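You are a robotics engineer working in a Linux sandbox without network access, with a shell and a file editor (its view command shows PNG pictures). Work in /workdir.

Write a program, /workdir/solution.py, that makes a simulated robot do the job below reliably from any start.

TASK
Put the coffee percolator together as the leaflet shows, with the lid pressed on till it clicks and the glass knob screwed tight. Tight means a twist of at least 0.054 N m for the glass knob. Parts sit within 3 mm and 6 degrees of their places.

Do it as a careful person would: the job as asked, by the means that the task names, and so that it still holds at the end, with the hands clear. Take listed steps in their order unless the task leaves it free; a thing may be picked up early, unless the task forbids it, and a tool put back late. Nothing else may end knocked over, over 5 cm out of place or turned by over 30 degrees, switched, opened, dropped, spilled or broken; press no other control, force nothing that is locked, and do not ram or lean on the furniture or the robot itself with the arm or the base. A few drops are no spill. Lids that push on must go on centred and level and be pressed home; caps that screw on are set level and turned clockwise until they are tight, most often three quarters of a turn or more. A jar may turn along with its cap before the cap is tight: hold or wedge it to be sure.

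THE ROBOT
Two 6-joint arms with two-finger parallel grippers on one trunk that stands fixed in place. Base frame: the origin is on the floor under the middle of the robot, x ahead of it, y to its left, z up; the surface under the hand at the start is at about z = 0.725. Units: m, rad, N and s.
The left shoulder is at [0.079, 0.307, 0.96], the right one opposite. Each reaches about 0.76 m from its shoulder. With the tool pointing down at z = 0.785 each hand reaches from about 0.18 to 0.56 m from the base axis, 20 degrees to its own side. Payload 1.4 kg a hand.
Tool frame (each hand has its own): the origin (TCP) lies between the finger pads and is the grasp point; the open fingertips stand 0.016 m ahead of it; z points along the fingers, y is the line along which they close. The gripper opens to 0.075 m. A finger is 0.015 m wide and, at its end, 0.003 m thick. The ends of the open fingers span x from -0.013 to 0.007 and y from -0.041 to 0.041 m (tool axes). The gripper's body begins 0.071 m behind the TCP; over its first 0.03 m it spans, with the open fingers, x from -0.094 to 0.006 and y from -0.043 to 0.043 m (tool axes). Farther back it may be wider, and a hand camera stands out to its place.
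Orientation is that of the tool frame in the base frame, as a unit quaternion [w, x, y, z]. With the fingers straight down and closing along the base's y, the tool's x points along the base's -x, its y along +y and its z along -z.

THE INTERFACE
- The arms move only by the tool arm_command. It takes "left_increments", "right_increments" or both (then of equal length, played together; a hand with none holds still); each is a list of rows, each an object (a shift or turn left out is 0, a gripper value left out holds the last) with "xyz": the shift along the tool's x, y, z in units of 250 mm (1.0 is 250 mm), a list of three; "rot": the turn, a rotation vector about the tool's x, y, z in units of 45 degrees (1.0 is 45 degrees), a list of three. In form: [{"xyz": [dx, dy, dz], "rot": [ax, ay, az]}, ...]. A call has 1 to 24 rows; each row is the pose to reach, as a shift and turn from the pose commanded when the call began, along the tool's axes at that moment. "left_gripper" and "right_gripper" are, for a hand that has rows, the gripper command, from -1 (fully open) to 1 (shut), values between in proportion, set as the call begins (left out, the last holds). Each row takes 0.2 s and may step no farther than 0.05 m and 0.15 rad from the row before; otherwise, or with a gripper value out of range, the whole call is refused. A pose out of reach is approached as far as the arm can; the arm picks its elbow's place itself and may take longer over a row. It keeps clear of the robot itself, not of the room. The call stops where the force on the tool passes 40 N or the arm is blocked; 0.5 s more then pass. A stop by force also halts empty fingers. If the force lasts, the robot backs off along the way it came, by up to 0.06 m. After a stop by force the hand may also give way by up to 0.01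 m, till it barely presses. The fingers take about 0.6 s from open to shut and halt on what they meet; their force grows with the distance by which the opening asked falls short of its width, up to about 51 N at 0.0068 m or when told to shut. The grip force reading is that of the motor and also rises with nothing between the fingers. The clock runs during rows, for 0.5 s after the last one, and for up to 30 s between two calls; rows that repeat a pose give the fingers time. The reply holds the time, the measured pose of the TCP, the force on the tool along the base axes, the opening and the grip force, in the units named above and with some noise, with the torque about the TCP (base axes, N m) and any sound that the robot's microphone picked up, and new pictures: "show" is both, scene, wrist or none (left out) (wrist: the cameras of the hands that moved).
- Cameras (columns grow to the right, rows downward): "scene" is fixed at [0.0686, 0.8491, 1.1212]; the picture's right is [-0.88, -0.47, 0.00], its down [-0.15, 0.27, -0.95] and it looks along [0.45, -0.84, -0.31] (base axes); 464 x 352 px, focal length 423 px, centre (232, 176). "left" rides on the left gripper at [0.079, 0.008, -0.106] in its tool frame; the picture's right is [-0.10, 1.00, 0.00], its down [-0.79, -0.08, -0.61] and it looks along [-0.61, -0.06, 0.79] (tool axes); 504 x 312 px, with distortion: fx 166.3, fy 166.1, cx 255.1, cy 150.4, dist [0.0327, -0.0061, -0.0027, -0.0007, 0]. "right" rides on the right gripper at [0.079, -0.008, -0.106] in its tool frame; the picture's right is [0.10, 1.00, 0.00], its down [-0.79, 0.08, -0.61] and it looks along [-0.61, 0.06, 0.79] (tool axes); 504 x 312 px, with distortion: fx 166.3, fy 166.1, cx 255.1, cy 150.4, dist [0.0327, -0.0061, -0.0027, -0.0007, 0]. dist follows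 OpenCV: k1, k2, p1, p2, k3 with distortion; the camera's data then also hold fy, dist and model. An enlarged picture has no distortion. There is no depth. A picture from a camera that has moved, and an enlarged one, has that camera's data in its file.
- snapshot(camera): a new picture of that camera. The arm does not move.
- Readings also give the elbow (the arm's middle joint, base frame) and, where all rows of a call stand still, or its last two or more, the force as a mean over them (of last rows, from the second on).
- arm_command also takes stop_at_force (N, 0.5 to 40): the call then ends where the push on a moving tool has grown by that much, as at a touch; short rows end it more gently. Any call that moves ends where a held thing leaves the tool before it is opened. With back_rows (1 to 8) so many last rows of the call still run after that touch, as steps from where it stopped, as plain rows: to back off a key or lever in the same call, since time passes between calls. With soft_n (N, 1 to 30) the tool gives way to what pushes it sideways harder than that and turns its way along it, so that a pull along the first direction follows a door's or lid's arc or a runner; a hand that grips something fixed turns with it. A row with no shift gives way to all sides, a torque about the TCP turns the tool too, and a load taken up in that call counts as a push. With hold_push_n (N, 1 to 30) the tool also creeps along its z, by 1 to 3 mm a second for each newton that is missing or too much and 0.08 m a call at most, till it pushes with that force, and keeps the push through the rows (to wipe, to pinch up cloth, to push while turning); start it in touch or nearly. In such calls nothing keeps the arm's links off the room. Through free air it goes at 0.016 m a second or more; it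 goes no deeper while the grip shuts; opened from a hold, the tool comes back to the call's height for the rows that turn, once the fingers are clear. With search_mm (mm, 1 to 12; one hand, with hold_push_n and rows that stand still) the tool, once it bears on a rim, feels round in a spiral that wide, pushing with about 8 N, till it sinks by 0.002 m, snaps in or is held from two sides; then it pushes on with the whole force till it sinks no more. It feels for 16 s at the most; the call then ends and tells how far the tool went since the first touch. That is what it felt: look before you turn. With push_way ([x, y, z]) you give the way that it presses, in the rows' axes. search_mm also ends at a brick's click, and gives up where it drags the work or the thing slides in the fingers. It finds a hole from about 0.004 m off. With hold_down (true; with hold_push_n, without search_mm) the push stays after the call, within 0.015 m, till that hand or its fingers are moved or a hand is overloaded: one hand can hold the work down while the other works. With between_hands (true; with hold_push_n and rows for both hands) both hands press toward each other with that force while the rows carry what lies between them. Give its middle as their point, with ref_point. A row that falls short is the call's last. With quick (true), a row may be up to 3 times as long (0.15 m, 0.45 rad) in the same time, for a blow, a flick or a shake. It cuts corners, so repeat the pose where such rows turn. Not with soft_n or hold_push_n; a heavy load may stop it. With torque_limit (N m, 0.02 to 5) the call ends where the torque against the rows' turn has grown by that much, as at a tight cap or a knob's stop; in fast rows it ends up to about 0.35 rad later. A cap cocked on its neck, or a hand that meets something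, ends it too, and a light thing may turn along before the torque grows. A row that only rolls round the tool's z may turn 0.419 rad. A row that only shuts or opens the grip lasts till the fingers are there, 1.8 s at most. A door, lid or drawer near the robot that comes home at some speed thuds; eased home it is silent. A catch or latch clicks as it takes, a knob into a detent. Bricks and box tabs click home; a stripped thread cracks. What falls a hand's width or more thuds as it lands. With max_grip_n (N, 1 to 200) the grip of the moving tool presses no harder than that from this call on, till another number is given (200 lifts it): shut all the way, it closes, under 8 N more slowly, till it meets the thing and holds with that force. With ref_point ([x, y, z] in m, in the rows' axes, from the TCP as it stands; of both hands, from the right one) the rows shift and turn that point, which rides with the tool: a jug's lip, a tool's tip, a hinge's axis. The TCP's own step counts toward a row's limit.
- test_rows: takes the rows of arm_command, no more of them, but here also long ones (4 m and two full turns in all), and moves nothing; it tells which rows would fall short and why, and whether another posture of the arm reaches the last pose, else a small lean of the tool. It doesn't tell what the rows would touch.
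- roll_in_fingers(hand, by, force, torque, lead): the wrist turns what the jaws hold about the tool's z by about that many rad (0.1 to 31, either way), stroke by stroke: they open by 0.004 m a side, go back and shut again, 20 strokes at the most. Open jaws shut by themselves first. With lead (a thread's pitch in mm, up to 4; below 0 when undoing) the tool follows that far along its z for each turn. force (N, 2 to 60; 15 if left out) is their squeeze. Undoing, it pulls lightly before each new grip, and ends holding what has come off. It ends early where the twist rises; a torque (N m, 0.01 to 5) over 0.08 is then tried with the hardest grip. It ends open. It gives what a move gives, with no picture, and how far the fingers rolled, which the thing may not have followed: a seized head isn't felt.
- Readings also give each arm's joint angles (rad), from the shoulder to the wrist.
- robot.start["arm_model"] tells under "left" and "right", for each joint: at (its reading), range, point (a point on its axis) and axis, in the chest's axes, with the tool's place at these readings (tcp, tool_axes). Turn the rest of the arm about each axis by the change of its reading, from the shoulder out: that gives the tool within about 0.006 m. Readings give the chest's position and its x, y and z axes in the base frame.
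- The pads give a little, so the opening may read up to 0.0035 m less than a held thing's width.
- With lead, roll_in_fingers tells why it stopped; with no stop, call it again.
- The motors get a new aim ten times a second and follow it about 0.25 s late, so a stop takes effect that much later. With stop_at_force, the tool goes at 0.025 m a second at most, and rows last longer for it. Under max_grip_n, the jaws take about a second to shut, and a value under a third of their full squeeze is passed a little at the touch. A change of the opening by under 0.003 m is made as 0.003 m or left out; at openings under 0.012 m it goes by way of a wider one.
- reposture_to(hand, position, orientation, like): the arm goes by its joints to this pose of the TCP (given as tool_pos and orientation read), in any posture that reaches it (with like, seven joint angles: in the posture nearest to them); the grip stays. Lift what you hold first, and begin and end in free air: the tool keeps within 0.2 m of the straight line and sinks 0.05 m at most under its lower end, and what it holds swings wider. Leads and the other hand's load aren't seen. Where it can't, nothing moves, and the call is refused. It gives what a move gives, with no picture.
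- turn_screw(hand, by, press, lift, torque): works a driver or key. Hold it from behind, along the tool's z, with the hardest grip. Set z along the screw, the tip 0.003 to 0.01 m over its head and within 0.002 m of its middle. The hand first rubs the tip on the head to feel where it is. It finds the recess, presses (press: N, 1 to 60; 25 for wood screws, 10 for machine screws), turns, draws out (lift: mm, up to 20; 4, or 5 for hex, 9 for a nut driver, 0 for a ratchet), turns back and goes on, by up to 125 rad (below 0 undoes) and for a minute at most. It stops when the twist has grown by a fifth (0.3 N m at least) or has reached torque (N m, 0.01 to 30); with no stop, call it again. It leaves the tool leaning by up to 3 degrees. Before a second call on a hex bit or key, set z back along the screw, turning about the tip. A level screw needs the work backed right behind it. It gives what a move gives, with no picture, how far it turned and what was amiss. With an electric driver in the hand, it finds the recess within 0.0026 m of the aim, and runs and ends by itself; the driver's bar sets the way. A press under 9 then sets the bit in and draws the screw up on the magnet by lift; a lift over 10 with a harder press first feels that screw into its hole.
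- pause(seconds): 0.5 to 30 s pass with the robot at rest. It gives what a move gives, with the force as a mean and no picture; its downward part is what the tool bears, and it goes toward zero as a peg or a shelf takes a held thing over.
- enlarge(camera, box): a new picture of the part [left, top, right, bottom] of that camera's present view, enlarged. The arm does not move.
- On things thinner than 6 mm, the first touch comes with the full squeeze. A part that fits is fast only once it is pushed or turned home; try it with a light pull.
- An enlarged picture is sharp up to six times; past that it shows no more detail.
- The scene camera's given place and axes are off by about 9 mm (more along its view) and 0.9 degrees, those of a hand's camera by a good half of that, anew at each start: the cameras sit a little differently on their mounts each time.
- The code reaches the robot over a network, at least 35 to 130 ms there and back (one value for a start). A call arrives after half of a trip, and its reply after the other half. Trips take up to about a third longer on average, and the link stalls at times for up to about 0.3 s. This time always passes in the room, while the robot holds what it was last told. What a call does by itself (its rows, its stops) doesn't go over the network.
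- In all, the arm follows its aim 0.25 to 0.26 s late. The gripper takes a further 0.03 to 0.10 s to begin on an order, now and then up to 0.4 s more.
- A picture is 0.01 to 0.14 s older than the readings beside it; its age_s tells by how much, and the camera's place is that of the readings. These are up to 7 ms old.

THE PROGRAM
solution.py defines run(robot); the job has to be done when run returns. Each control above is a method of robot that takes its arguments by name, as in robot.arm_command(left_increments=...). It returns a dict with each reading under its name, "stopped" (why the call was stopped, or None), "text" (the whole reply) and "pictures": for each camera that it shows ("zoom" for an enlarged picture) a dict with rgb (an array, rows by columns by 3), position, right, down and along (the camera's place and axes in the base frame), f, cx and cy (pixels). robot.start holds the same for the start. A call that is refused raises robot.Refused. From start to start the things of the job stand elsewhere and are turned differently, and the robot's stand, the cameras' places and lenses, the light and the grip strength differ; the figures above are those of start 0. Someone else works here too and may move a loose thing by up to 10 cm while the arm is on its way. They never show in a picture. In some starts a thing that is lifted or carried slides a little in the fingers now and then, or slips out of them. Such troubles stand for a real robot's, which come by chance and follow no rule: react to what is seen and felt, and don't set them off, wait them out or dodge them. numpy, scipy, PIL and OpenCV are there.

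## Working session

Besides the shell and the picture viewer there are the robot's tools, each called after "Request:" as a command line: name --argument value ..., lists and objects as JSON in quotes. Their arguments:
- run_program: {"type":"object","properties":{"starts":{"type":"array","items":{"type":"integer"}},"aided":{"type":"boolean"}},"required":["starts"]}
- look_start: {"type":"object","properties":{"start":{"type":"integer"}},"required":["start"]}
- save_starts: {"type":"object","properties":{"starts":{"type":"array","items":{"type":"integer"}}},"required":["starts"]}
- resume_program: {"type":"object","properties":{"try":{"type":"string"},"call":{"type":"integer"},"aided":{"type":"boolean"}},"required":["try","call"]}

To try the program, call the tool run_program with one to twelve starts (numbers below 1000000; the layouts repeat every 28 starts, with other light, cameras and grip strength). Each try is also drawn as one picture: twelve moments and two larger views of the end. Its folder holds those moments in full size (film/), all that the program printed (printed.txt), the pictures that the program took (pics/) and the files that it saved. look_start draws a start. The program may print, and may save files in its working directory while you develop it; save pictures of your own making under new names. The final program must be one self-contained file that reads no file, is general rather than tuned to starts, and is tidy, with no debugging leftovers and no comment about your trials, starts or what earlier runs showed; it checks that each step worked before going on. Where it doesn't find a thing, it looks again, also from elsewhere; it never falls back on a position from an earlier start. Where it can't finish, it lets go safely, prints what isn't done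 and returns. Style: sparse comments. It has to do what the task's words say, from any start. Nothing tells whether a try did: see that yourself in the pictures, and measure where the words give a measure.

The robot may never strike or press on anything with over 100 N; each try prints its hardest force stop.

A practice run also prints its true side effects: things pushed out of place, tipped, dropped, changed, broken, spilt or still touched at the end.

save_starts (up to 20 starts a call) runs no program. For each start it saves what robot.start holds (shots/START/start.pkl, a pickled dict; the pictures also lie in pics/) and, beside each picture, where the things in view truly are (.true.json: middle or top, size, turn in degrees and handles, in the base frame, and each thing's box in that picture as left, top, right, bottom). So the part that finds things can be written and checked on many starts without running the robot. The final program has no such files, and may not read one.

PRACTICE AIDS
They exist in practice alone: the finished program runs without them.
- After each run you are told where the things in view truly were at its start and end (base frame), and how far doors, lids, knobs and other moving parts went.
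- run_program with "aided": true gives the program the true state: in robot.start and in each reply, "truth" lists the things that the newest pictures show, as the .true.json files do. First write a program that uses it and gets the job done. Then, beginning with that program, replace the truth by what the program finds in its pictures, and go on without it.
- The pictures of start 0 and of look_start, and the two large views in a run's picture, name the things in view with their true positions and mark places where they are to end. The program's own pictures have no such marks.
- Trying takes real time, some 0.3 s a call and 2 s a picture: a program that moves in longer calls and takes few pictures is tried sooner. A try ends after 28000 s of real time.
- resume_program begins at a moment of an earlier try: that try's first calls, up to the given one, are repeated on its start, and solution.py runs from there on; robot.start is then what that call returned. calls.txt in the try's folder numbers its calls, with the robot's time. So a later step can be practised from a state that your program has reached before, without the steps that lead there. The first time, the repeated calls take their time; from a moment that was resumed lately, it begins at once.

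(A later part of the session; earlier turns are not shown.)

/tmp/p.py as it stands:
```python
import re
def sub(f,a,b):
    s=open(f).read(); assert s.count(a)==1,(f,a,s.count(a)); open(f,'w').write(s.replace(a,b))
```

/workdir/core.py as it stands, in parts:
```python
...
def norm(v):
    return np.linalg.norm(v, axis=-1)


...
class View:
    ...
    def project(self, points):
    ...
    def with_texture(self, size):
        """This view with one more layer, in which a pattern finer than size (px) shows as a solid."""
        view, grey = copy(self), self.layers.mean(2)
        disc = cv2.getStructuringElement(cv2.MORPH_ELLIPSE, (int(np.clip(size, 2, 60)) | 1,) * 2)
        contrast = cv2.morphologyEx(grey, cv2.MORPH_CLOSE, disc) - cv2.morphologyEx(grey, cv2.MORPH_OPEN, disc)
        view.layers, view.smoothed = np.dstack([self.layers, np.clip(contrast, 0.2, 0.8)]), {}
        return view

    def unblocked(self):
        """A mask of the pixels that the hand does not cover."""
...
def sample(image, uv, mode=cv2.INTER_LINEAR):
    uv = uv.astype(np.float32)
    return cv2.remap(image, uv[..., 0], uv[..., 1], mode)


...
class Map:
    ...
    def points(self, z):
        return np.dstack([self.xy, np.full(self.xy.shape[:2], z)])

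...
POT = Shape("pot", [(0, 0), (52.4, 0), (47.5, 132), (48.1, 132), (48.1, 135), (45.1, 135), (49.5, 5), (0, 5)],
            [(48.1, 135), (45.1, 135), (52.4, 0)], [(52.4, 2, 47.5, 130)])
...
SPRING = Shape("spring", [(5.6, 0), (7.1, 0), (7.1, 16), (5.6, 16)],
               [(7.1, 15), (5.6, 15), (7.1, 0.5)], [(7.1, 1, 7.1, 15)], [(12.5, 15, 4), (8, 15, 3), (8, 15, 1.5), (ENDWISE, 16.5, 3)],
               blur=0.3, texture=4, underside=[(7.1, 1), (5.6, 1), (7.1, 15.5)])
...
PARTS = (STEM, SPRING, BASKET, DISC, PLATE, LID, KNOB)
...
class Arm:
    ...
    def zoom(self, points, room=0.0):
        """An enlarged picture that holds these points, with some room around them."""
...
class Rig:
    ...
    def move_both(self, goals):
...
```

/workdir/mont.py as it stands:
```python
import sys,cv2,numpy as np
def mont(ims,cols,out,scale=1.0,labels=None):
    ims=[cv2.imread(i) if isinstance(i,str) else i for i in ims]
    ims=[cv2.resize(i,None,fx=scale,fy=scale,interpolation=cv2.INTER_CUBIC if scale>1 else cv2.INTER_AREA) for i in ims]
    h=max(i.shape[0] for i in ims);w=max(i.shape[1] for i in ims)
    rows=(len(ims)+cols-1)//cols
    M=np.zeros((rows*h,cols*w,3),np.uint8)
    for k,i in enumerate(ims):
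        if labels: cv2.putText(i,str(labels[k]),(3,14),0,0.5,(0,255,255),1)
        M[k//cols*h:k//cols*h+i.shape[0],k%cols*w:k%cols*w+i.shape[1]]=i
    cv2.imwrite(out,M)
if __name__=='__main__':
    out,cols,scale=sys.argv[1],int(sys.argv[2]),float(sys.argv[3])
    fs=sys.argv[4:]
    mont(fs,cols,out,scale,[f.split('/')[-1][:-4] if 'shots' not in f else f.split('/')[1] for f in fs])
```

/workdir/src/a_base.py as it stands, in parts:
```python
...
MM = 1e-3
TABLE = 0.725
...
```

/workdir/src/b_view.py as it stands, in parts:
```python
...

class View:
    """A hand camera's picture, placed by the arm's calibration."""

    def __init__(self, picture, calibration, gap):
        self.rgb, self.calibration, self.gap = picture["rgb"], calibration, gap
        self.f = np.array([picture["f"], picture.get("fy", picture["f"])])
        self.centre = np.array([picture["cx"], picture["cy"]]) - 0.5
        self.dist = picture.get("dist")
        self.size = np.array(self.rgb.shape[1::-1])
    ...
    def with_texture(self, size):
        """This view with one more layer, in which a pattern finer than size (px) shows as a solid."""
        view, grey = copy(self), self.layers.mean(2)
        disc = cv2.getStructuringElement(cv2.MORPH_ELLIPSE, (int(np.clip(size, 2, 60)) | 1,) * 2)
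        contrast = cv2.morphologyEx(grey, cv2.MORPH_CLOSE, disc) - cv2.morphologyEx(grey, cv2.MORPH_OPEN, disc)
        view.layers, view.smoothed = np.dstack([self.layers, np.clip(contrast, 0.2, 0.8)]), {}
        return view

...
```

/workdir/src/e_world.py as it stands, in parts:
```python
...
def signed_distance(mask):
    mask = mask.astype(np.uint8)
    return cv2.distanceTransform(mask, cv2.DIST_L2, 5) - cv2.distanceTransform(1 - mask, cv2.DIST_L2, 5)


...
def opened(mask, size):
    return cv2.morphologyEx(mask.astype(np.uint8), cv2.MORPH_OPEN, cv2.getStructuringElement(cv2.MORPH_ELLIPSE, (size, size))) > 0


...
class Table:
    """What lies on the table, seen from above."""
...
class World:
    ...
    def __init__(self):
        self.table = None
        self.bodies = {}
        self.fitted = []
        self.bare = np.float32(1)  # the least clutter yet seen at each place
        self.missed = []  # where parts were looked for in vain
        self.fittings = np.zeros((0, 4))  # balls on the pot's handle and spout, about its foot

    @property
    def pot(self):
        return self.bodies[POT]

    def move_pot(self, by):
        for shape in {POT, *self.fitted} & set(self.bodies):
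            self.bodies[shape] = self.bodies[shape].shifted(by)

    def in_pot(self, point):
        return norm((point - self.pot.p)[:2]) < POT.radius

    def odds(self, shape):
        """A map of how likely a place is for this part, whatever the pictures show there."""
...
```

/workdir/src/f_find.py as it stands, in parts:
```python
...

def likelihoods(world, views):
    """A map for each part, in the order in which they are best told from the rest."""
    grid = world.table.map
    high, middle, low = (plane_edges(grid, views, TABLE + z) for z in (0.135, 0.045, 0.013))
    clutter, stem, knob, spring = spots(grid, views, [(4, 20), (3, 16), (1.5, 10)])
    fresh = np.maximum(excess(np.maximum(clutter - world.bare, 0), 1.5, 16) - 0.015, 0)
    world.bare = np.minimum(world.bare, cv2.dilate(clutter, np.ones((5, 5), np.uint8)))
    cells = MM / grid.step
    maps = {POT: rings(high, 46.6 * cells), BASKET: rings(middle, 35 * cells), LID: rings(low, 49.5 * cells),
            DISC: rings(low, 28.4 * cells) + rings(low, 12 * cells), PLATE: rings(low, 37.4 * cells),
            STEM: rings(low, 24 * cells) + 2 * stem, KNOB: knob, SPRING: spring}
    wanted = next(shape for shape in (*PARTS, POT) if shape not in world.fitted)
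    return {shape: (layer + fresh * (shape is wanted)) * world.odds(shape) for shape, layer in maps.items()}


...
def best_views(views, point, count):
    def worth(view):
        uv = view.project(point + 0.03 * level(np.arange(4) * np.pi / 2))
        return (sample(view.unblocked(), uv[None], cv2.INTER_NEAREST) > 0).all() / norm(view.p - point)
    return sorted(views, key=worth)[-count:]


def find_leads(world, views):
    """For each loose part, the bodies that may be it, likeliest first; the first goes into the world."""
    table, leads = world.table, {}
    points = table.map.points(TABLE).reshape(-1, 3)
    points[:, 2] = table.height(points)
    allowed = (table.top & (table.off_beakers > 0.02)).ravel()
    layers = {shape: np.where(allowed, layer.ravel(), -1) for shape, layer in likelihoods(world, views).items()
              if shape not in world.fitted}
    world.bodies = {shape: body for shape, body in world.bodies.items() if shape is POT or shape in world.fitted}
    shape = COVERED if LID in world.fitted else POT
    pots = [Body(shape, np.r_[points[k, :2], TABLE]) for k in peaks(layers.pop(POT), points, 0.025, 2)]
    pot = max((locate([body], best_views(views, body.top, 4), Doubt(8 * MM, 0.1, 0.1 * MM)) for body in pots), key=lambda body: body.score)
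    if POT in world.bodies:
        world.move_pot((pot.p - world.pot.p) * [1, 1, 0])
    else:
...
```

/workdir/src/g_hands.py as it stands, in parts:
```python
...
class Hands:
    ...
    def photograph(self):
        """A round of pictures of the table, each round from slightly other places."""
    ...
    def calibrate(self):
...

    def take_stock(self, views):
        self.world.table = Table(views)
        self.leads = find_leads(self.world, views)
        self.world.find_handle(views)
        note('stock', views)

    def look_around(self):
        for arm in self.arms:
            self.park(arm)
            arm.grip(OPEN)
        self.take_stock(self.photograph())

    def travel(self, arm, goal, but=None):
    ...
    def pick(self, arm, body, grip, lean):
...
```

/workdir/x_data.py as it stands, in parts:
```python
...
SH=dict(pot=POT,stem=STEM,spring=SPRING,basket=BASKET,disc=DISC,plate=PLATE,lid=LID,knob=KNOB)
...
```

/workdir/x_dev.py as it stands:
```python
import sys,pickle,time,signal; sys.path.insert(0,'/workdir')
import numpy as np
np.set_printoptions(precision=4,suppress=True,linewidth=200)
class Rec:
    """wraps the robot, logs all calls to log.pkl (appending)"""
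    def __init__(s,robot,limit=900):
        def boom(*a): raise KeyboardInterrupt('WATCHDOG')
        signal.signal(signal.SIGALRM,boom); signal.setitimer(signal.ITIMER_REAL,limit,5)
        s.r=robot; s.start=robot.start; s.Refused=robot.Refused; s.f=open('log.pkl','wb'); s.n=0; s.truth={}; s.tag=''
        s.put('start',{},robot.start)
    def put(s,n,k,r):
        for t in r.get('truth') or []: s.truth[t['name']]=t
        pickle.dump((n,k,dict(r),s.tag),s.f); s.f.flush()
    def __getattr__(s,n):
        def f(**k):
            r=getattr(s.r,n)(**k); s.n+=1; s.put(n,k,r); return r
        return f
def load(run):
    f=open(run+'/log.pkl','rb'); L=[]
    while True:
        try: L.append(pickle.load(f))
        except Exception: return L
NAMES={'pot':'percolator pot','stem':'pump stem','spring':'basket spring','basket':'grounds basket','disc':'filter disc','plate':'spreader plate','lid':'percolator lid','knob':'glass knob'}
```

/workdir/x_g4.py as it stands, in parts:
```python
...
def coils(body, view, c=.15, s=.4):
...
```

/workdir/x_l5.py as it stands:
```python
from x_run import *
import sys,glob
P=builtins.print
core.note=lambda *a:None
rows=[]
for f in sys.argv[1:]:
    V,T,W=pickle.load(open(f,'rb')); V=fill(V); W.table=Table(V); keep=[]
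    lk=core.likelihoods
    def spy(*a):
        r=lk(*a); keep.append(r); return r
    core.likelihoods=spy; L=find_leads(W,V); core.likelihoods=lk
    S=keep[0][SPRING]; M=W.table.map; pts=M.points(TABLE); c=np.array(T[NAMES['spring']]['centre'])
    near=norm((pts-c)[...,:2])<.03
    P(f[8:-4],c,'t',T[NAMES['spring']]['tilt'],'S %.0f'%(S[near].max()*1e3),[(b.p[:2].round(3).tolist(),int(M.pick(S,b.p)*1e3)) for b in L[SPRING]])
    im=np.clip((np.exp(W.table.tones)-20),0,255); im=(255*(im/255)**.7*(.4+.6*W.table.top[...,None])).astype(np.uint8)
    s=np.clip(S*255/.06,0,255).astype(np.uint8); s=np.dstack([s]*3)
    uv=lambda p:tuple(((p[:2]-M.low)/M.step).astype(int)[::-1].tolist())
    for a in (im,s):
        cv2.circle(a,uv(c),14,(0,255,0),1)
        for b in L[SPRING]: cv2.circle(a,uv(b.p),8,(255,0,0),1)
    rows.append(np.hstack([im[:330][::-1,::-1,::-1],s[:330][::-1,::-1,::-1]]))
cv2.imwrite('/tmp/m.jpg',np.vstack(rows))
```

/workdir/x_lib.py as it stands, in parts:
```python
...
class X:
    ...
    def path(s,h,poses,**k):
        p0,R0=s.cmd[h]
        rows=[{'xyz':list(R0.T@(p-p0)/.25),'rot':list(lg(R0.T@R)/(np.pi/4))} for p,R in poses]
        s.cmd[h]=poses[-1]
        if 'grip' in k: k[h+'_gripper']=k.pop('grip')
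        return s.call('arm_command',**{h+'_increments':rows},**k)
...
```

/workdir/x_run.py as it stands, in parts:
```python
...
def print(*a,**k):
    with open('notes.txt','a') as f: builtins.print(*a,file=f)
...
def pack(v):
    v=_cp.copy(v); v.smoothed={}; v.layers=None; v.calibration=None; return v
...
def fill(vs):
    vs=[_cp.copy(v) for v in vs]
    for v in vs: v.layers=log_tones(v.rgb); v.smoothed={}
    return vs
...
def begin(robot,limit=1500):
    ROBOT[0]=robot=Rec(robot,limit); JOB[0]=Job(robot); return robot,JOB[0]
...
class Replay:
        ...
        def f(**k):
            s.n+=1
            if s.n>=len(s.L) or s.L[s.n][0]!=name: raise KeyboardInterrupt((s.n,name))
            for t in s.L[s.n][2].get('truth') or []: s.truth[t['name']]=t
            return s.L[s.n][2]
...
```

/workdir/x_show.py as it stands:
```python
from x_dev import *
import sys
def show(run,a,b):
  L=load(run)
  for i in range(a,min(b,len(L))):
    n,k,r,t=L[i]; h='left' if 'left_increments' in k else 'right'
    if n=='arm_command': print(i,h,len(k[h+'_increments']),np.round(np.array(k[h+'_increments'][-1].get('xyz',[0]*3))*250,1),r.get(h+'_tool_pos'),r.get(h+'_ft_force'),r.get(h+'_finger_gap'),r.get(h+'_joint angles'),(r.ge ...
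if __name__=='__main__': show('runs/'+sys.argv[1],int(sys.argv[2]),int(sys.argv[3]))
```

```bash
cd /workdir; export OMP_NUM_THREADS=1; python3 mont.py /tmp/m2.jpg 3 0.8 runs/030_start34/ov/{152a,154a,168a,170a}* runs/030_start62/ov/{024a,097a}*; sed -i 's/W.table=Table(V); keep=\[\]/W.missed=[]; W.table=Table(V); keep=[]/' x_l5.py; timeout 550 python3 x_l5.py /tmp/lt_030_start62_T144.pkl /tmp/lt_030_start62_T273.pkl; python3 - <<'E'
from x_dev import *
L=load('runs/030_start34'); last=None
for i,e in enumerate(L[:570]):
    for t in e[2].get('truth') or []:
        if t['name']=='percolator lid' and (t['centre'],t['tilt'])!=last: last=(t['centre'],t['tilt']); print(i,last)
E
```

```text
030_start62_T144 [ 0.334 -0.112  0.732] t 90 S 6 [([0.306, 0.33], 19), ([0.65, -0.2], 8), ([0.51, -0.336], 11), ([0.47, -0.06], 9), ([0.502, 0.036], 6), ([0.502, -0.122], 6), ([0.348, -0.12], 6)]
030_start62_T273 [ 0.334 -0.112  0.732] t 90 S 4 [([0.28, 0.176], 17), ([0.648, -0.2], 11), ([0.29, 0.248], 13), ([0.51, -0.336], 13), ([0.3, 0.326], 11), ([0.768, 0.256], 8), ([0.504, -0.108], 8)]
0 ([0.351, -0.282, 0.749], 10)
140 ([0.351, -0.281, 0.749], 10)
```

View /tmp/m2.jpg

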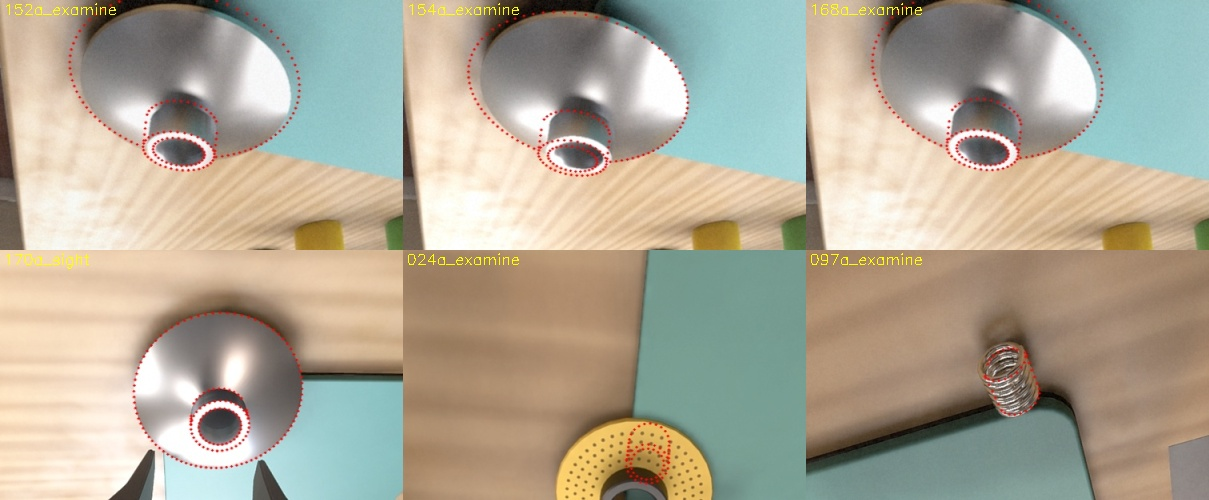

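View /tmp/m.jpg

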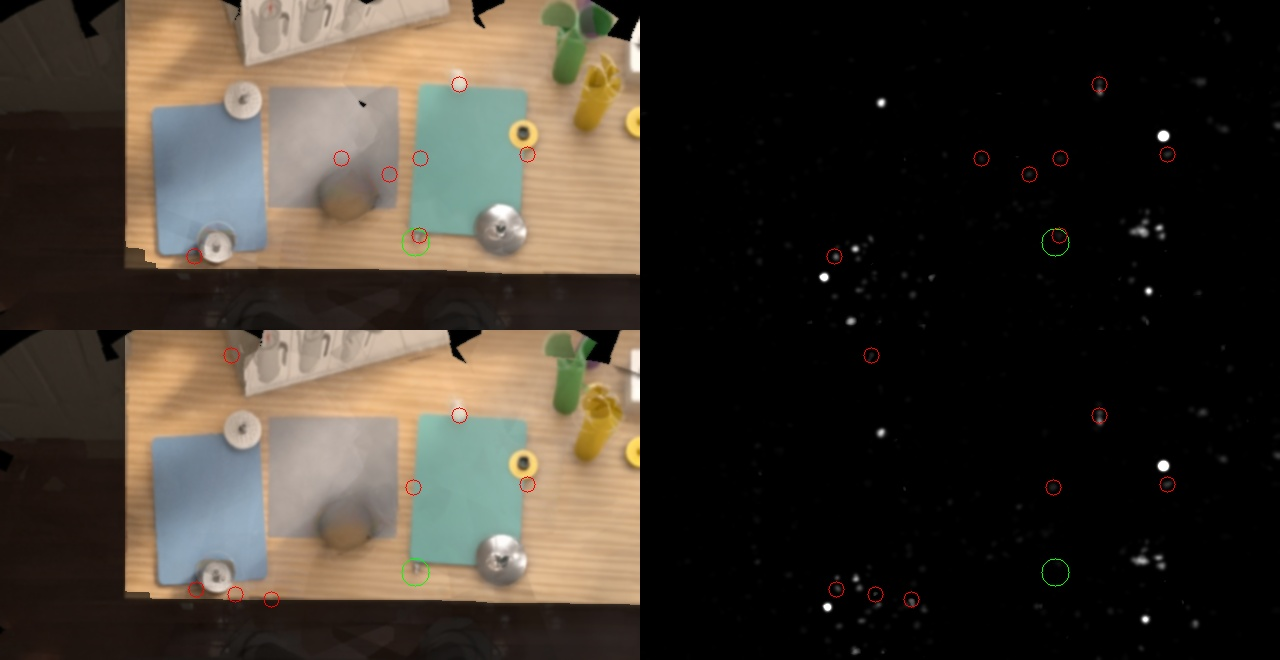

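```bash
cd /workdir; export OMP_NUM_THREADS=1; python3 - <<'E'
import sys; sys.path.insert(0,'/tmp')
from p import sub
sub('src/g_hands.py','''    def take_stock(self, views):
        self.world.table = Table(views)
        self.leads = find_leads(self.world, views)
''','''    def scan(self, views):
        """Enlarged pictures of the table, patch by patch, each taken from where it was seen best."""
        table, first = self.world.table, 17 * self.rounds % 60
        patches = table.map.points(TABLE)[first::60, first::60].reshape(-1, 3)
        patches = patches[(table.map.pick(table.among_boards, patches) > -0.12)
                          & (table.map.pick(signed_distance(table.top), patches) > -25)]
        sources, enlarged = [best_views(views, patch, 1)[0] for patch in patches], []
        for view in dict.fromkeys(sources):
            arm = self.rig.arms[view.calibration.hand]
            self.rig.move_both({arm: view.tool})
            enlarged += [arm.zoom(patch, 0.072) for patch, source in zip(patches, sources) if source is view]
        return enlarged

    def take_stock(self, views, enlarged=()):
        self.world.table = Table(views)
        self.leads = find_leads(self.world, views, enlarged)
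''')
sub('src/g_hands.py','''        self.take_stock(self.photograph())
''','''        views = self.photograph()
        self.take_stock(views, self.scan(views) if self.world.wanted is SPRING else ())
''')
sub('src/e_world.py','''    def move_pot(self, by):''','''    @property
    def wanted(self):
        return next((shape for shape in PARTS if shape not in self.fitted), None)

    def move_pot(self, by):''')
sub('src/f_find.py','''    wanted = next(shape for shape in (*PARTS, POT) if shape not in world.fitted)
''','')
sub('src/f_find.py','(shape is wanted)','(shape is world.wanted)')
sub('src/f_find.py','def likelihoods(world, views):','''def coils(grid, views):
    """A map of where enlarged pictures show a patch of fine stripes."""
    layer = 0
    for view in views:
        pixel = (view.p[2] - TABLE) / -view.R[2, 2] / view.f[0]
        solid = opened_grey(view.with_texture(SPRING.texture / pixel).layers[..., 3] - 0.2, int(8 * MM / pixel))
        layer = np.maximum(layer, sample(solid * (view.unblocked() > 0), view.project(grid.points(TABLE + 0.012))))
    return layer


def likelihoods(world, views, enlarged):''')
sub('src/f_find.py','SPRING: spring}','SPRING: spring + coils(grid, enlarged)}')
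sub('src/f_find.py','def find_leads(world, views):','def find_leads(world, views, enlarged):')
sub('src/f_find.py','likelihoods(world, views).items()','likelihoods(world, views, enlarged).items()')
E
./build.sh; cat > x_scan.py <<'E'
from x_run import *
def run(robot):
    robot,J=begin(robot,900); got=[]
    def ts(views,enlarged=()):
        got.append(views); J.world.table=Table(views)
    J.take_stock=ts
    J.calibrate(); t=time.time(); n=robot.n
    E=J.scan(got[0])
    pickle.dump(([pack(v) for v in got[0]],robot.truth,[pack(v) for v in E]),open('scan.pkl','wb'))
    builtins.print(len(E),robot.n-n,time.time()-t)
E
./use.sh x_scan; grep -n "hand" src/a_base.py | head -20
```

```text
99:def heading(hand, p):
100:    return np.arctan2(p[1] - SHOULDER[hand][1], p[0] - SHOULDER[hand][0])
103:def forward(hand, q):
110:    return Pose(SHOULDER[hand] + OFFSET * out + UPPER * upper + FORE * fore + WRIST * wrist + R @ HAND, R)
113:def inverse(hand, pose):
116:    w, z = p - R @ HAND - SHOULDER[hand], R[..., 2]
135:    """Lever arms of the hand's weight about the three pitch joints."""
146:    def __init__(self, hand, mount):
147:        self.hand, self.given_mount, self.values = hand, mount, self.MEAN.copy()
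154:        q = inverse(self.hand, read)
155:        rest = compose(invert(forward(self.hand, q)), read)
156:        return compose(self.local, compose(forward(self.hand, q + self.error(q)), rest))
159:        q = inverse(self.hand, compose(invert(self.local), true))
```

Request:
run_program --starts '[62,36,90,95,87,86]' --aided true

```text
start 62: the program ran to its end; ended at 89 s after 83 calls; force stops 0; side effects: none; picture: runs/031_start62/film.png
truly, at the start (base frame, m): percolator pot middle [0.419, 0.033, 0.792], turned 149.0 degrees; pump stem middle [0.501, 0.208, 0.804], turned 98.0 degrees; basket spring middle [0.334, -0.112, 0.732], turned 91.0 degrees; grounds basket middle [0.311, 0.292, 0.753], turned 26.0 degrees; filter disc middle [0.546, -0.321, 0.738], turned 176.0 degrees; spreader plate middle [0.604, 0.242, 0.742], turned 98.0 degrees; percolator lid middle [0.351, -0.282, 0.749], turned 21.0 degrees; glass knob middle [0.639, -0.191, 0.748], turned -12.0 degrees; blue prep board middle [0.453, 0.307, 0.729], turned -87.0 degrees; teal prep board middle [0.493, -0.212, 0.729], turned -93.0 degrees; yellow beaker middle [0.585, -0.45, 0.769], turned -90.0 degrees; green beaker middle [0.68, -0.405, 0.769], turned -90.0 degrees
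truly, at the end (base frame, m): percolator pot middle [0.419, 0.033, 0.792], turned 149.0 degrees; pump stem middle [0.501, 0.208, 0.804], turned 98.0 degrees; basket spring middle [0.334, -0.112, 0.732], turned 91.0 degrees; grounds basket middle [0.311, 0.292, 0.753], turned 26.0 degrees; filter disc middle [0.546, -0.321, 0.738], turned 176.0 degrees; spreader plate middle [0.604, 0.242, 0.742], turned 98.0 degrees; percolator lid middle [0.351, -0.282, 0.749], turned 21.0 degrees; glass knob middle [0.639, -0.191, 0.748], turned -12.0 degrees; teal prep board middle [0.493, -0.212, 0.729], turned -93.0 degrees; blue prep board middle [0.453, 0.307, 0.729], turned -87.0 degrees; yellow beaker middle [0.585, -0.45, 0.769], turned -90.0 degrees; green beaker middle [0.68, -0.405, 0.769], turned -90.0 degrees; purple beaker middle [0.775, -0.45, 0.769], turned -90.0 degrees; yellow beaker lid middle [0.575, -0.555, 0.735], turned -90.0 degrees
32 45 96.97816348075867

start 36: the program ran to its end; ended at 92 s after 84 calls; force stops 0; side effects: none; picture: runs/031_start36/film.png
truly, at the start (base frame, m): percolator pot middle [0.458, 0.106, 0.792], turned 31.0 degrees; pump stem middle [0.598, 0.285, 0.804], turned -140.0 degrees; basket spring middle [0.593, -0.266, 0.741], turned -13.0 degrees; grounds basket middle [0.343, 0.261, 0.751], turned 180.0 degrees; filter disc middle [0.384, -0.113, 0.738], turned -160.0 degrees; spreader plate middle [0.463, 0.472, 0.742], turned 109.0 degrees; percolator lid middle [0.62, -0.18, 0.749], turned 0.0 degrees; glass knob middle [0.336, -0.211, 0.748], turned -76.0 degrees; teal prep board middle [0.477, -0.17, 0.729], turned -86.0 degrees; blue prep board middle [0.494, 0.37, 0.729], turned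 -83.0 degrees; yellow beaker middle [0.585, -0.4, 0.769], turned -90.0 degrees
truly, at the end (base frame, m): percolator pot middle [0.458, 0.106, 0.792], turned 31.0 degrees; pump stem middle [0.598, 0.285, 0.804], turned -140.0 degrees; basket spring middle [0.593, -0.266, 0.741], turned -13.0 degrees; grounds basket middle [0.343, 0.261, 0.751], turned 180.0 degrees; filter disc middle [0.384, -0.113, 0.738], turned -160.0 degrees; spreader plate middle [0.463, 0.472, 0.742], turned 109.0 degrees; percolator lid middle [0.62, -0.18, 0.749], turned 0.0 degrees; glass knob middle [0.336, -0.211, 0.748], turned -76.0 degrees; blue prep board middle [0.494, 0.37, 0.729], turned -83.0 degrees; yellow beaker middle [0.585, -0.4, 0.769], turned -90.0 degrees; teal prep board middle [0.477, -0.17, 0.729], turned -86.0 degrees; green beaker middle [0.68, -0.355, 0.769], turned -90.0 degrees; yellow beaker lid middle [0.575, -0.505, 0.735], turned -90.0 degrees; percolator leaflet middle [0.776, 0.173, 0.858], turned -89.0 degrees; purple beaker middle [0.775, -0.4, 0.769], turned -90.0 degrees; green beaker lid middle [0.575, -0.6, 0.735], turned -90.0 degrees
32 46 101.96892642974854

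start 90: the program ran to its end; ended at 86 s after 83 calls; force stops 0; side effects: none; picture: runs/031_start90/film.png
truly, at the start (base frame, m): percolator pot middle [0.419, 0.033, 0.792], turned 149.0 degrees; pump stem middle [0.501, 0.208, 0.804], turned 98.0 degrees; basket spring middle [0.334, -0.112, 0.732], turned 91.0 degrees; grounds basket middle [0.311, 0.292, 0.753], turned 26.0 degrees; filter disc middle [0.546, -0.321, 0.738], turned 176.0 degrees; spreader plate middle [0.604, 0.242, 0.742], turned 98.0 degrees; percolator lid middle [0.351, -0.282, 0.749], turned 21.0 degrees; glass knob middle [0.639, -0.191, 0.748], turned -12.0 degrees; teal prep board middle [0.493, -0.212, 0.729], turned -93.0 degrees; blue prep board middle [0.453, 0.307, 0.729], turned -87.0 degrees; yellow beaker middle [0.585, -0.45, 0.769], turned -90.0 degrees; green beaker middle [0.68, -0.405, 0.769], turned -90.0 degrees
truly, at the end (base frame, m): percolator pot middle [0.419, 0.033, 0.792], turned 149.0 degrees; pump stem middle [0.501, 0.208, 0.804], turned 98.0 degrees; basket spring middle [0.334, -0.112, 0.732], turned 91.0 degrees; grounds basket middle [0.311, 0.292, 0.753], turned 26.0 degrees; filter disc middle [0.546, -0.321, 0.738], turned 176.0 degrees; spreader plate middle [0.604, 0.242, 0.742], turned 98.0 degrees; percolator lid middle [0.351, -0.282, 0.749], turned 21.0 degrees; glass knob middle [0.639, -0.191, 0.748], turned -12.0 degrees; teal prep board middle [0.493, -0.212, 0.729], turned -93.0 degrees; blue prep board middle [0.453, 0.307, 0.729], turned -87.0 degrees; yellow beaker middle [0.585, -0.45, 0.769], turned -90.0 degrees; green beaker middle [0.68, -0.405, 0.769], turned -90.0 degrees; purple beaker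 middle [0.775, -0.45, 0.769], turned -90.0 degrees; yellow beaker lid middle [0.575, -0.555, 0.735], turned -90.0 degrees
32 45 85.8858790397644

start 95: the program ran to its end; ended at 90 s after 90 calls; force stops 0; side effects: none; picture: runs/031_start95/film.png
truly, at the start (base frame, m): percolator pot middle [0.515, 0.112, 0.792], turned 113.0 degrees; pump stem middle [0.661, 0.299, 0.804], turned 56.0 degrees; basket spring middle [0.637, -0.049, 0.732], turned -179.0 degrees; grounds basket middle [0.524, 0.456, 0.753], turned 105.0 degrees; filter disc middle [0.558, -0.25, 0.738], turned -143.0 degrees; spreader plate middle [0.658, 0.418, 0.742], turned -59.0 degrees; percolator lid middle [0.529, -0.13, 0.749], turned 49.0 degrees; glass knob middle [0.373, -0.248, 0.748], turned -90.0 degrees; blue prep board middle [0.555, 0.367, 0.729], turned -93.0 degrees
truly, at the end (base frame, m): percolator pot middle [0.515, 0.112, 0.792], turned 113.0 degrees; pump stem middle [0.661, 0.299, 0.804], turned 56.0 degrees; basket spring middle [0.637, -0.049, 0.732], turned -179.0 degrees; grounds basket middle [0.524, 0.456, 0.753], turned 105.0 degrees; filter disc middle [0.558, -0.25, 0.738], turned -143.0 degrees; spreader plate middle [0.658, 0.418, 0.742], turned -59.0 degrees; percolator lid middle [0.529, -0.13, 0.749], turned 49.0 degrees; glass knob middle [0.373, -0.248, 0.748], turned -90.0 degrees; teal prep board middle [0.51, -0.197, 0.729], turned -82.0 degrees; yellow beaker middle [0.635, -0.4, 0.769], turned -90.0 degrees; blue prep board middle [0.555, 0.367, 0.729], turned -93.0 degrees; green beaker middle [0.73, -0.355, 0.769], turned -90.0 degrees; yellow beaker lid middle [0.625, -0.505, 0.735], turned -90.0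 degrees; purple beaker middle [0.825, -0.4, 0.769], turned -90.0 degrees; green beaker lid middle [0.625, -0.6, 0.735], turned -90.0 degrees; percolator leaflet middle [0.855, 0.027, 0.858], turned -84.0 degrees
38 52 107.93628525733948

start 87: the program ran to its end; ended at 105 s after 81 calls; force stops 0; side effects: none; picture: runs/031_start87/film.png
truly, at the start (base frame, m): percolator pot middle [0.325, 0.09, 0.792], turned 173.0 degrees; pump stem middle [0.484, 0.31, 0.804], turned -48.0 degrees; basket spring middle [0.228, -0.253, 0.741], turned -34.0 degrees; grounds basket middle [0.244, 0.314, 0.753], turned 23.0 degrees; filter disc middle [0.35, -0.276, 0.737], turned -172.0 degrees; spreader plate middle [0.37, 0.469, 0.74], turned 142.0 degrees; percolator lid middle [0.446, -0.101, 0.749], turned -117.0 degrees; glass knob middle [0.267, -0.006, 0.74], turned -30.0 degrees; teal prep board middle [0.347, -0.16, 0.729], turned -85.0 degrees; yellow beaker middle [0.485, -0.4, 0.769], turned -90.0 degrees; green beaker middle [0.58, -0.355, 0.769], turned -90.0 degrees; yellow beaker lid middle [0.475, -0.505, 0.735], turned -90.0 degrees; blue prep board middle [0.361, 0.347, 0.729], turned -82.0 degrees; green beaker lid middle [0.475, -0.6, 0.735], turned -90.0 degrees; purple beaker middle [0.675, -0.4, 0.769], turned -90.0 degrees
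truly, at the end (base frame, m): percolator pot middle [0.325, 0.09, 0.792], turned 173.0 degrees; pump stem middle [0.484, 0.31, 0.804], turned -48.0 degrees; basket spring middle [0.228, -0.253, 0.741], turned -34.0 degrees; grounds basket middle [0.244, 0.314, 0.753], turned 23.0 degrees; filter disc middle [0.35, -0.276, 0.737], turned -172.0 degrees; spreader plate middle [0.37, 0.469, 0.74], turned 142.0 degrees; percolator lid middle [0.446, -0.101, 0.749], turned -117.0 degrees; glass knob middle [0.267, -0.006, 0.74], turned -30.0 degrees; yellow beaker middle [0.485, -0.4, 0.769], turned -90.0 degrees; green beaker middle [0.58, -0.355, 0.769], turned -90.0 degrees; blue prep board middle [0.361, 0.347, 0.729], turned -82.0 degrees; teal prep board middle [0.347, -0.16, 0.729], turned -85.0 degrees; yellow beaker lid middle [0.475, -0.505, 0.735], turned -90.0 degrees; purple beaker middle [0.675, -0.4, 0.769], turned -90.0 degrees; percolator leaflet middle [0.714, -0.019, 0.858], turned -91.0 degrees; green beaker lid middle [0.475, -0.6, 0.735], turned -90.0 degrees
28 43 112.53018522262573

start 86: the program ran to its end; ended at 101 s after 91 calls; force stops 0; side effects: none; picture: runs/031_start86/film.png
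truly, at the start (base frame, m): percolator pot middle [0.541, 0.194, 0.792], turned -77.0 degrees; pump stem middle [0.506, 0.421, 0.804], turned 99.0 degrees; basket spring middle [0.294, 0.013, 0.733], turned 47.0 degrees; grounds basket middle [0.263, 0.348, 0.753], turned -177.0 degrees; filter disc middle [0.453, -0.15, 0.738], turned -55.0 degrees; spreader plate middle [0.345, 0.505, 0.742], turned 106.0 degrees; percolator lid middle [0.43, 0.002, 0.749], turned 88.0 degrees; glass knob middle [0.312, -0.134, 0.748], turned 151.0 degrees; teal prep board middle [0.444, -0.083, 0.729], turned -70.0 degrees; yellow beaker middle [0.535, -0.35, 0.769], turned -90.0 degrees; blue prep board middle [0.396, 0.431, 0.729], turned -87.0 degrees; green beaker middle [0.63, -0.305, 0.769], turned -90.0 degrees
truly, at the end (base frame, m): percolator pot middle [0.541, 0.194, 0.792], turned -77.0 degrees; pump stem middle [0.506, 0.421, 0.804], turned 99.0 degrees; basket spring middle [0.294, 0.013, 0.733], turned 47.0 degrees; grounds basket middle [0.263, 0.348, 0.753], turned -177.0 degrees; filter disc middle [0.453, -0.15, 0.738], turned -55.0 degrees; spreader plate middle [0.345, 0.505, 0.742], turned 106.0 degrees; percolator lid middle [0.43, 0.002, 0.749], turned 88.0 degrees; glass knob middle [0.312, -0.134, 0.748], turned 151.0 degrees; yellow beaker middle [0.535, -0.35, 0.769], turned -90.0 degrees; green beaker middle [0.63, -0.305, 0.769], turned -90.0 degrees; teal prep board middle [0.444, -0.083, 0.729], turned -70.0 degrees; purple beaker middle [0.725, -0.35, 0.769], turned -90.0 degrees; blue prep board middle [0.396, 0.431, 0.729], turned -87.0 degrees; yellow beaker lid middle [0.525, -0.455, 0.735], turned -90.0 degrees; green beaker lid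 middle [0.525, -0.55, 0.735], turned -90.0 degrees; cup caddy middle [0.654, -0.55, 0.741], turned -90.0 degrees
36 53 121.59419012069702
```

```bash
cd /workdir; export OMP_NUM_THREADS=1; python3 - <<'E'
from x_dev import *
import glob,json
seen={}
for f in sorted(glob.glob('runs/031*/scan.pkl')):
    L=load(f[:-9])
    for e in L:
        for t in e[2].get('truth') or []:
            if 'leaflet' in t['name']: seen[f]=t
for k,v in seen.items(): print(k,v)
E
ls runs/031_start87/film | head -20; ls shots | tr '\n' ' '; python3 mont.py /tmp/m.jpg 3 1 shots/8/pics/*scene.png shots/3/pics/*scene.png shots/1/pics/*scene.png 2>&1 | tail -1
```

```text
runs/031_start36/scan.pkl {'name': 'percolator leaflet', 'centre': [0.776, 0.173, 0.858], 'size': [0.42, 0.193, 0.265], 'yaw': -89.0, 'tilt': 0, 'foot_top_z': [0.725, 0.99]}
runs/031_start62/scan.pkl {'name': 'percolator leaflet', 'centre': [0.83, 0.058, 0.858], 'size': [0.42, 0.193, 0.265], 'yaw': -75.0, 'tilt': 0, 'foot_top_z': [0.725, 0.99]}
runs/031_start86/scan.pkl {'name': 'percolator leaflet', 'centre': [0.772, 0.117, 0.858], 'size': [0.42, 0.193, 0.265], 'yaw': -101.0, 'tilt': 0, 'foot_top_z': [0.725, 0.99]}
runs/031_start87/scan.pkl {'name': 'percolator leaflet', 'centre': [0.714, -0.019, 0.858], 'size': [0.42, 0.193, 0.265], 'yaw': -91.0, 'tilt': 0, 'foot_top_z': [0.725, 0.99]}
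runs/031_start90/scan.pkl {'name': 'percolator leaflet', 'centre': [0.83, 0.058, 0.858], 'size': [0.42, 0.193, 0.265], 'yaw': -75.0, 'tilt': 0, 'foot_top_z': [0.725, 0.99]}
runs/031_start95/scan.pkl {'name': 'percolator leaflet', 'centre': [0.855, 0.027, 0.858], 'size': [0.42, 0.193, 0.265], 'yaw': -84.0, 'tilt': 0, 'foot_top_z': [0.725, 0.99]}
00_0s.png
01_6s.png
02_19s.png
03_27s.png
04_34s.png
05_47s.png
06_58s.png
07_73s.png
08_81s.png
09_88s.png
10_100s.png
11_105s.png
0 1 10 11 12 13 2 3 4 5 6 7 8 9 
```

View /workdir/runs/031_start87/film.png

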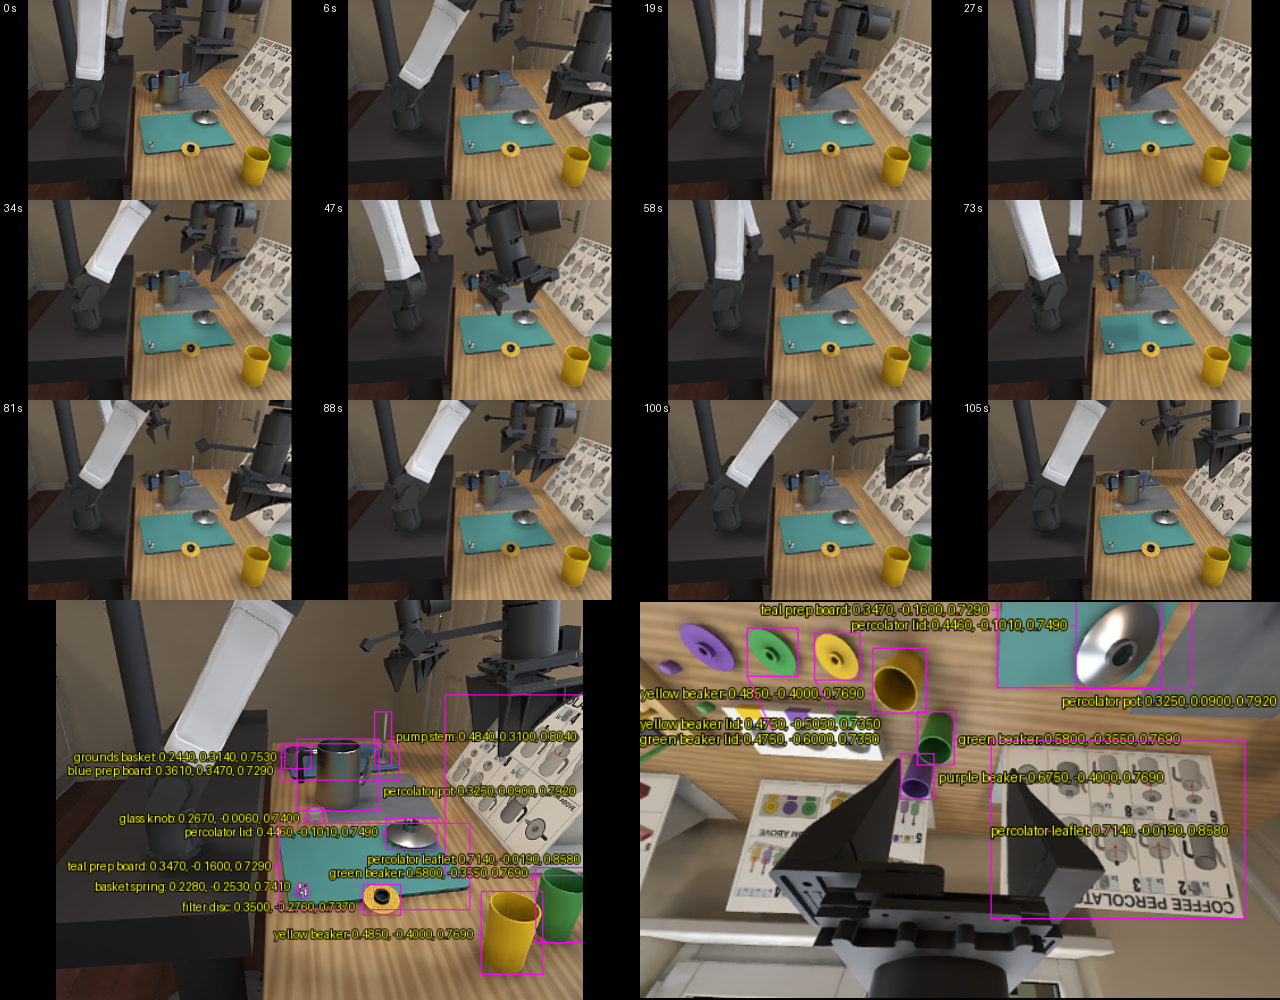

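```bash
cd /workdir; export OMP_NUM_THREADS=1; python3 x_show.py 029_start36 39 54 | cut -c1-90; python3 - <<'E'
import sys; sys.path.insert(0,'/tmp')
from p import sub
sub('src/f_find.py',"""        solid = opened_grey(view.with_texture(SPRING.texture / pixel).layers[..., 3] - 0.2, int(8 * MM / pixel))
""","""        solid = cv2.erode(view.with_texture(SPRING.texture / pixel).layers[..., 3], round_brush(8 * MM / pixel)) - 0.2
""")
sub('src/b_view.py',"""        disc = cv2.getStructuringElement(cv2.MORPH_ELLIPSE, (int(np.clip(size, 2, 60)) | 1,) * 2)
        contrast = cv2.morphologyEx(grey, cv2.MORPH_CLOSE, disc) - cv2.morphologyEx(grey, cv2.MORPH_OPEN, disc)
""","""        contrast = cv2.morphologyEx(grey, cv2.MORPH_CLOSE, brush(size)) - cv2.morphologyEx(grey, cv2.MORPH_OPEN, brush(size))
""")
sub('src/b_view.py',"""class View:""","""def brush(size):
    return cv2.getStructuringElement(cv2.MORPH_ELLIPSE, (int(np.clip(size, 2, 60)) | 1,) * 2)


class View:""")
sub('src/f_find.py',"round_brush","brush")
sub('src/e_world.py',"cv2.getStructuringElement(cv2.MORPH_ELLIPSE, (size, size))","brush(size)")
E
./build.sh; cat > x_l8.py <<'E'
from x_run import *
import sys,glob
P=builtins.print
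rows=[]
for f in sorted(glob.glob('runs/031*/scan.pkl')):
    V,T,E=pickle.load(open(f,'rb')); t=Table(fill(V)); M=t.map; E=fill(E)
    S=coils(M,E); pts=M.points(TABLE); c=np.array(T[NAMES['spring']]['centre'])
    cover=sum((sample(v.unblocked(),v.project(M.points(TABLE+.012)),cv2.INTER_NEAREST)>0)*1 for v in E)
    free=t.top&(t.off_beakers>.02)&(t.among_boards>-.14)&~t.leaflet
    for n in NAMES:
        if NAMES[n] in T: free&=norm((pts-T[NAMES[n]]['centre'])[...,:2])>SH[n].radius+.025
    P(f[9:16],'spring %.2f rest %.2f'%(S[norm((pts-c)[...,:2])<.035].max(),S[free].max()),np.sort(S[free])[[-10,-100]],'px',np.percentile([(v.p[2]-TABLE)/-v.R[2,2]/v.f[0]*1e3 for v in E],[0,50,100]))
    im=np.clip((np.exp(t.tones)-20),0,255)*.6*(.3+.7*(cover>0))[...,None]; im[...,0]+=S*900; im=np.clip(im,0,255).astype(np.uint8)
    cv2.circle(im,tuple(((c[:2]-M.low)/M.step).astype(int)[::-1].tolist()),16,(0,255,0),1)
    rows.append(im[:330][::-1,::-1,::-1])
cv2.imwrite('/tmp/m.jpg',np.vstack([np.hstack(rows[k:k+2]) for k in range(0,len(rows),2)]))
E
timeout 500 python3 x_l8.py
```

```text
39 right 12 [ 32.5 -10.9 -37.2] [0.2877, -0.3526, 0.9799] [-1.6, -0.1, -2.0] 0.075 [-0.243
40 left 19 [ 163.9 -388.6  190.8] [0.6947, 0.1322, 0.8582] [0.0, 0.2, 0.3] 0.075 [0.187, 1
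41 left 6 [0 0 0] [0.6947, 0.1323, 0.858] [-0.9, 0.0, 0.9] 0.075 [0.187, 1.093, 0.0, 0.878
43 left 2 [  1.4 -13.    7.6] [0.6921, 0.119, 0.8509] [6.2, -1.3, -1.4] 0.075 [0.197, 1.04
44 left 6 [0 0 0] [0.6919, 0.119, 0.8504] [2.0, -1.6, -0.8] 0.075 [0.197, 1.045, 0.0, 1.06
46 left 5 [ 32.2 -11.9  28.2] [0.6901, 0.1028, 0.8111] [5.7, -1.7, -0.8] 0.075 [0.321, 1.1
47 left 6 [0 0 0] [0.6902, 0.1032, 0.8105] [0.7, 0.2, -0.5] 0.062 [0.321, 1.147, 0.0, 0.95
48 left 1 [1.3 0.4 0.1] [0.6903, 0.1039, 0.8099] [-1.3, 0.0, 0.9] 0.062 [0.321, 1.147, 0.0
50 left 3 [15.7 -3.5 28.6] [0.6981, 0.1017, 0.7778] [-5.5, 2.3, 1.2] 0.062 [0.319, 1.265, 
51 left 1 [-3.5  0.4  1.9] [0.7031, 0.1006, 0.7795] [-8.5, 2.1, 1.7] 0.062 [0.318, 1.276, 
53 left 6 [0 0 0] [0.7031, 0.0996, 0.781] [-1.6, 0.2, 1.7] 0.0708 [0.318, 1.278, 0.0, 0.81
start36 spring 0.43 rest 0.00 [0. 0.] px [0.4752 0.6625 0.9273]
start62 spring 0.10 rest 0.00 [0. 0.] px [0.4714 0.6413 0.8932]
start86 spring 0.24 rest 0.00 [0. 0.] px [0.4373 0.6257 0.8913]
start87 spring 0.00 rest 0.00 [0. 0.] px [0.4662 0.6034 0.8381]
start90 spring 0.60 rest 0.00 [0. 0.] px [0.4748 0.6396 0.8791]
start95 spring 0.37 rest 0.00 [0. 0.] px [0.4249 0.6004 0.8423]
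```

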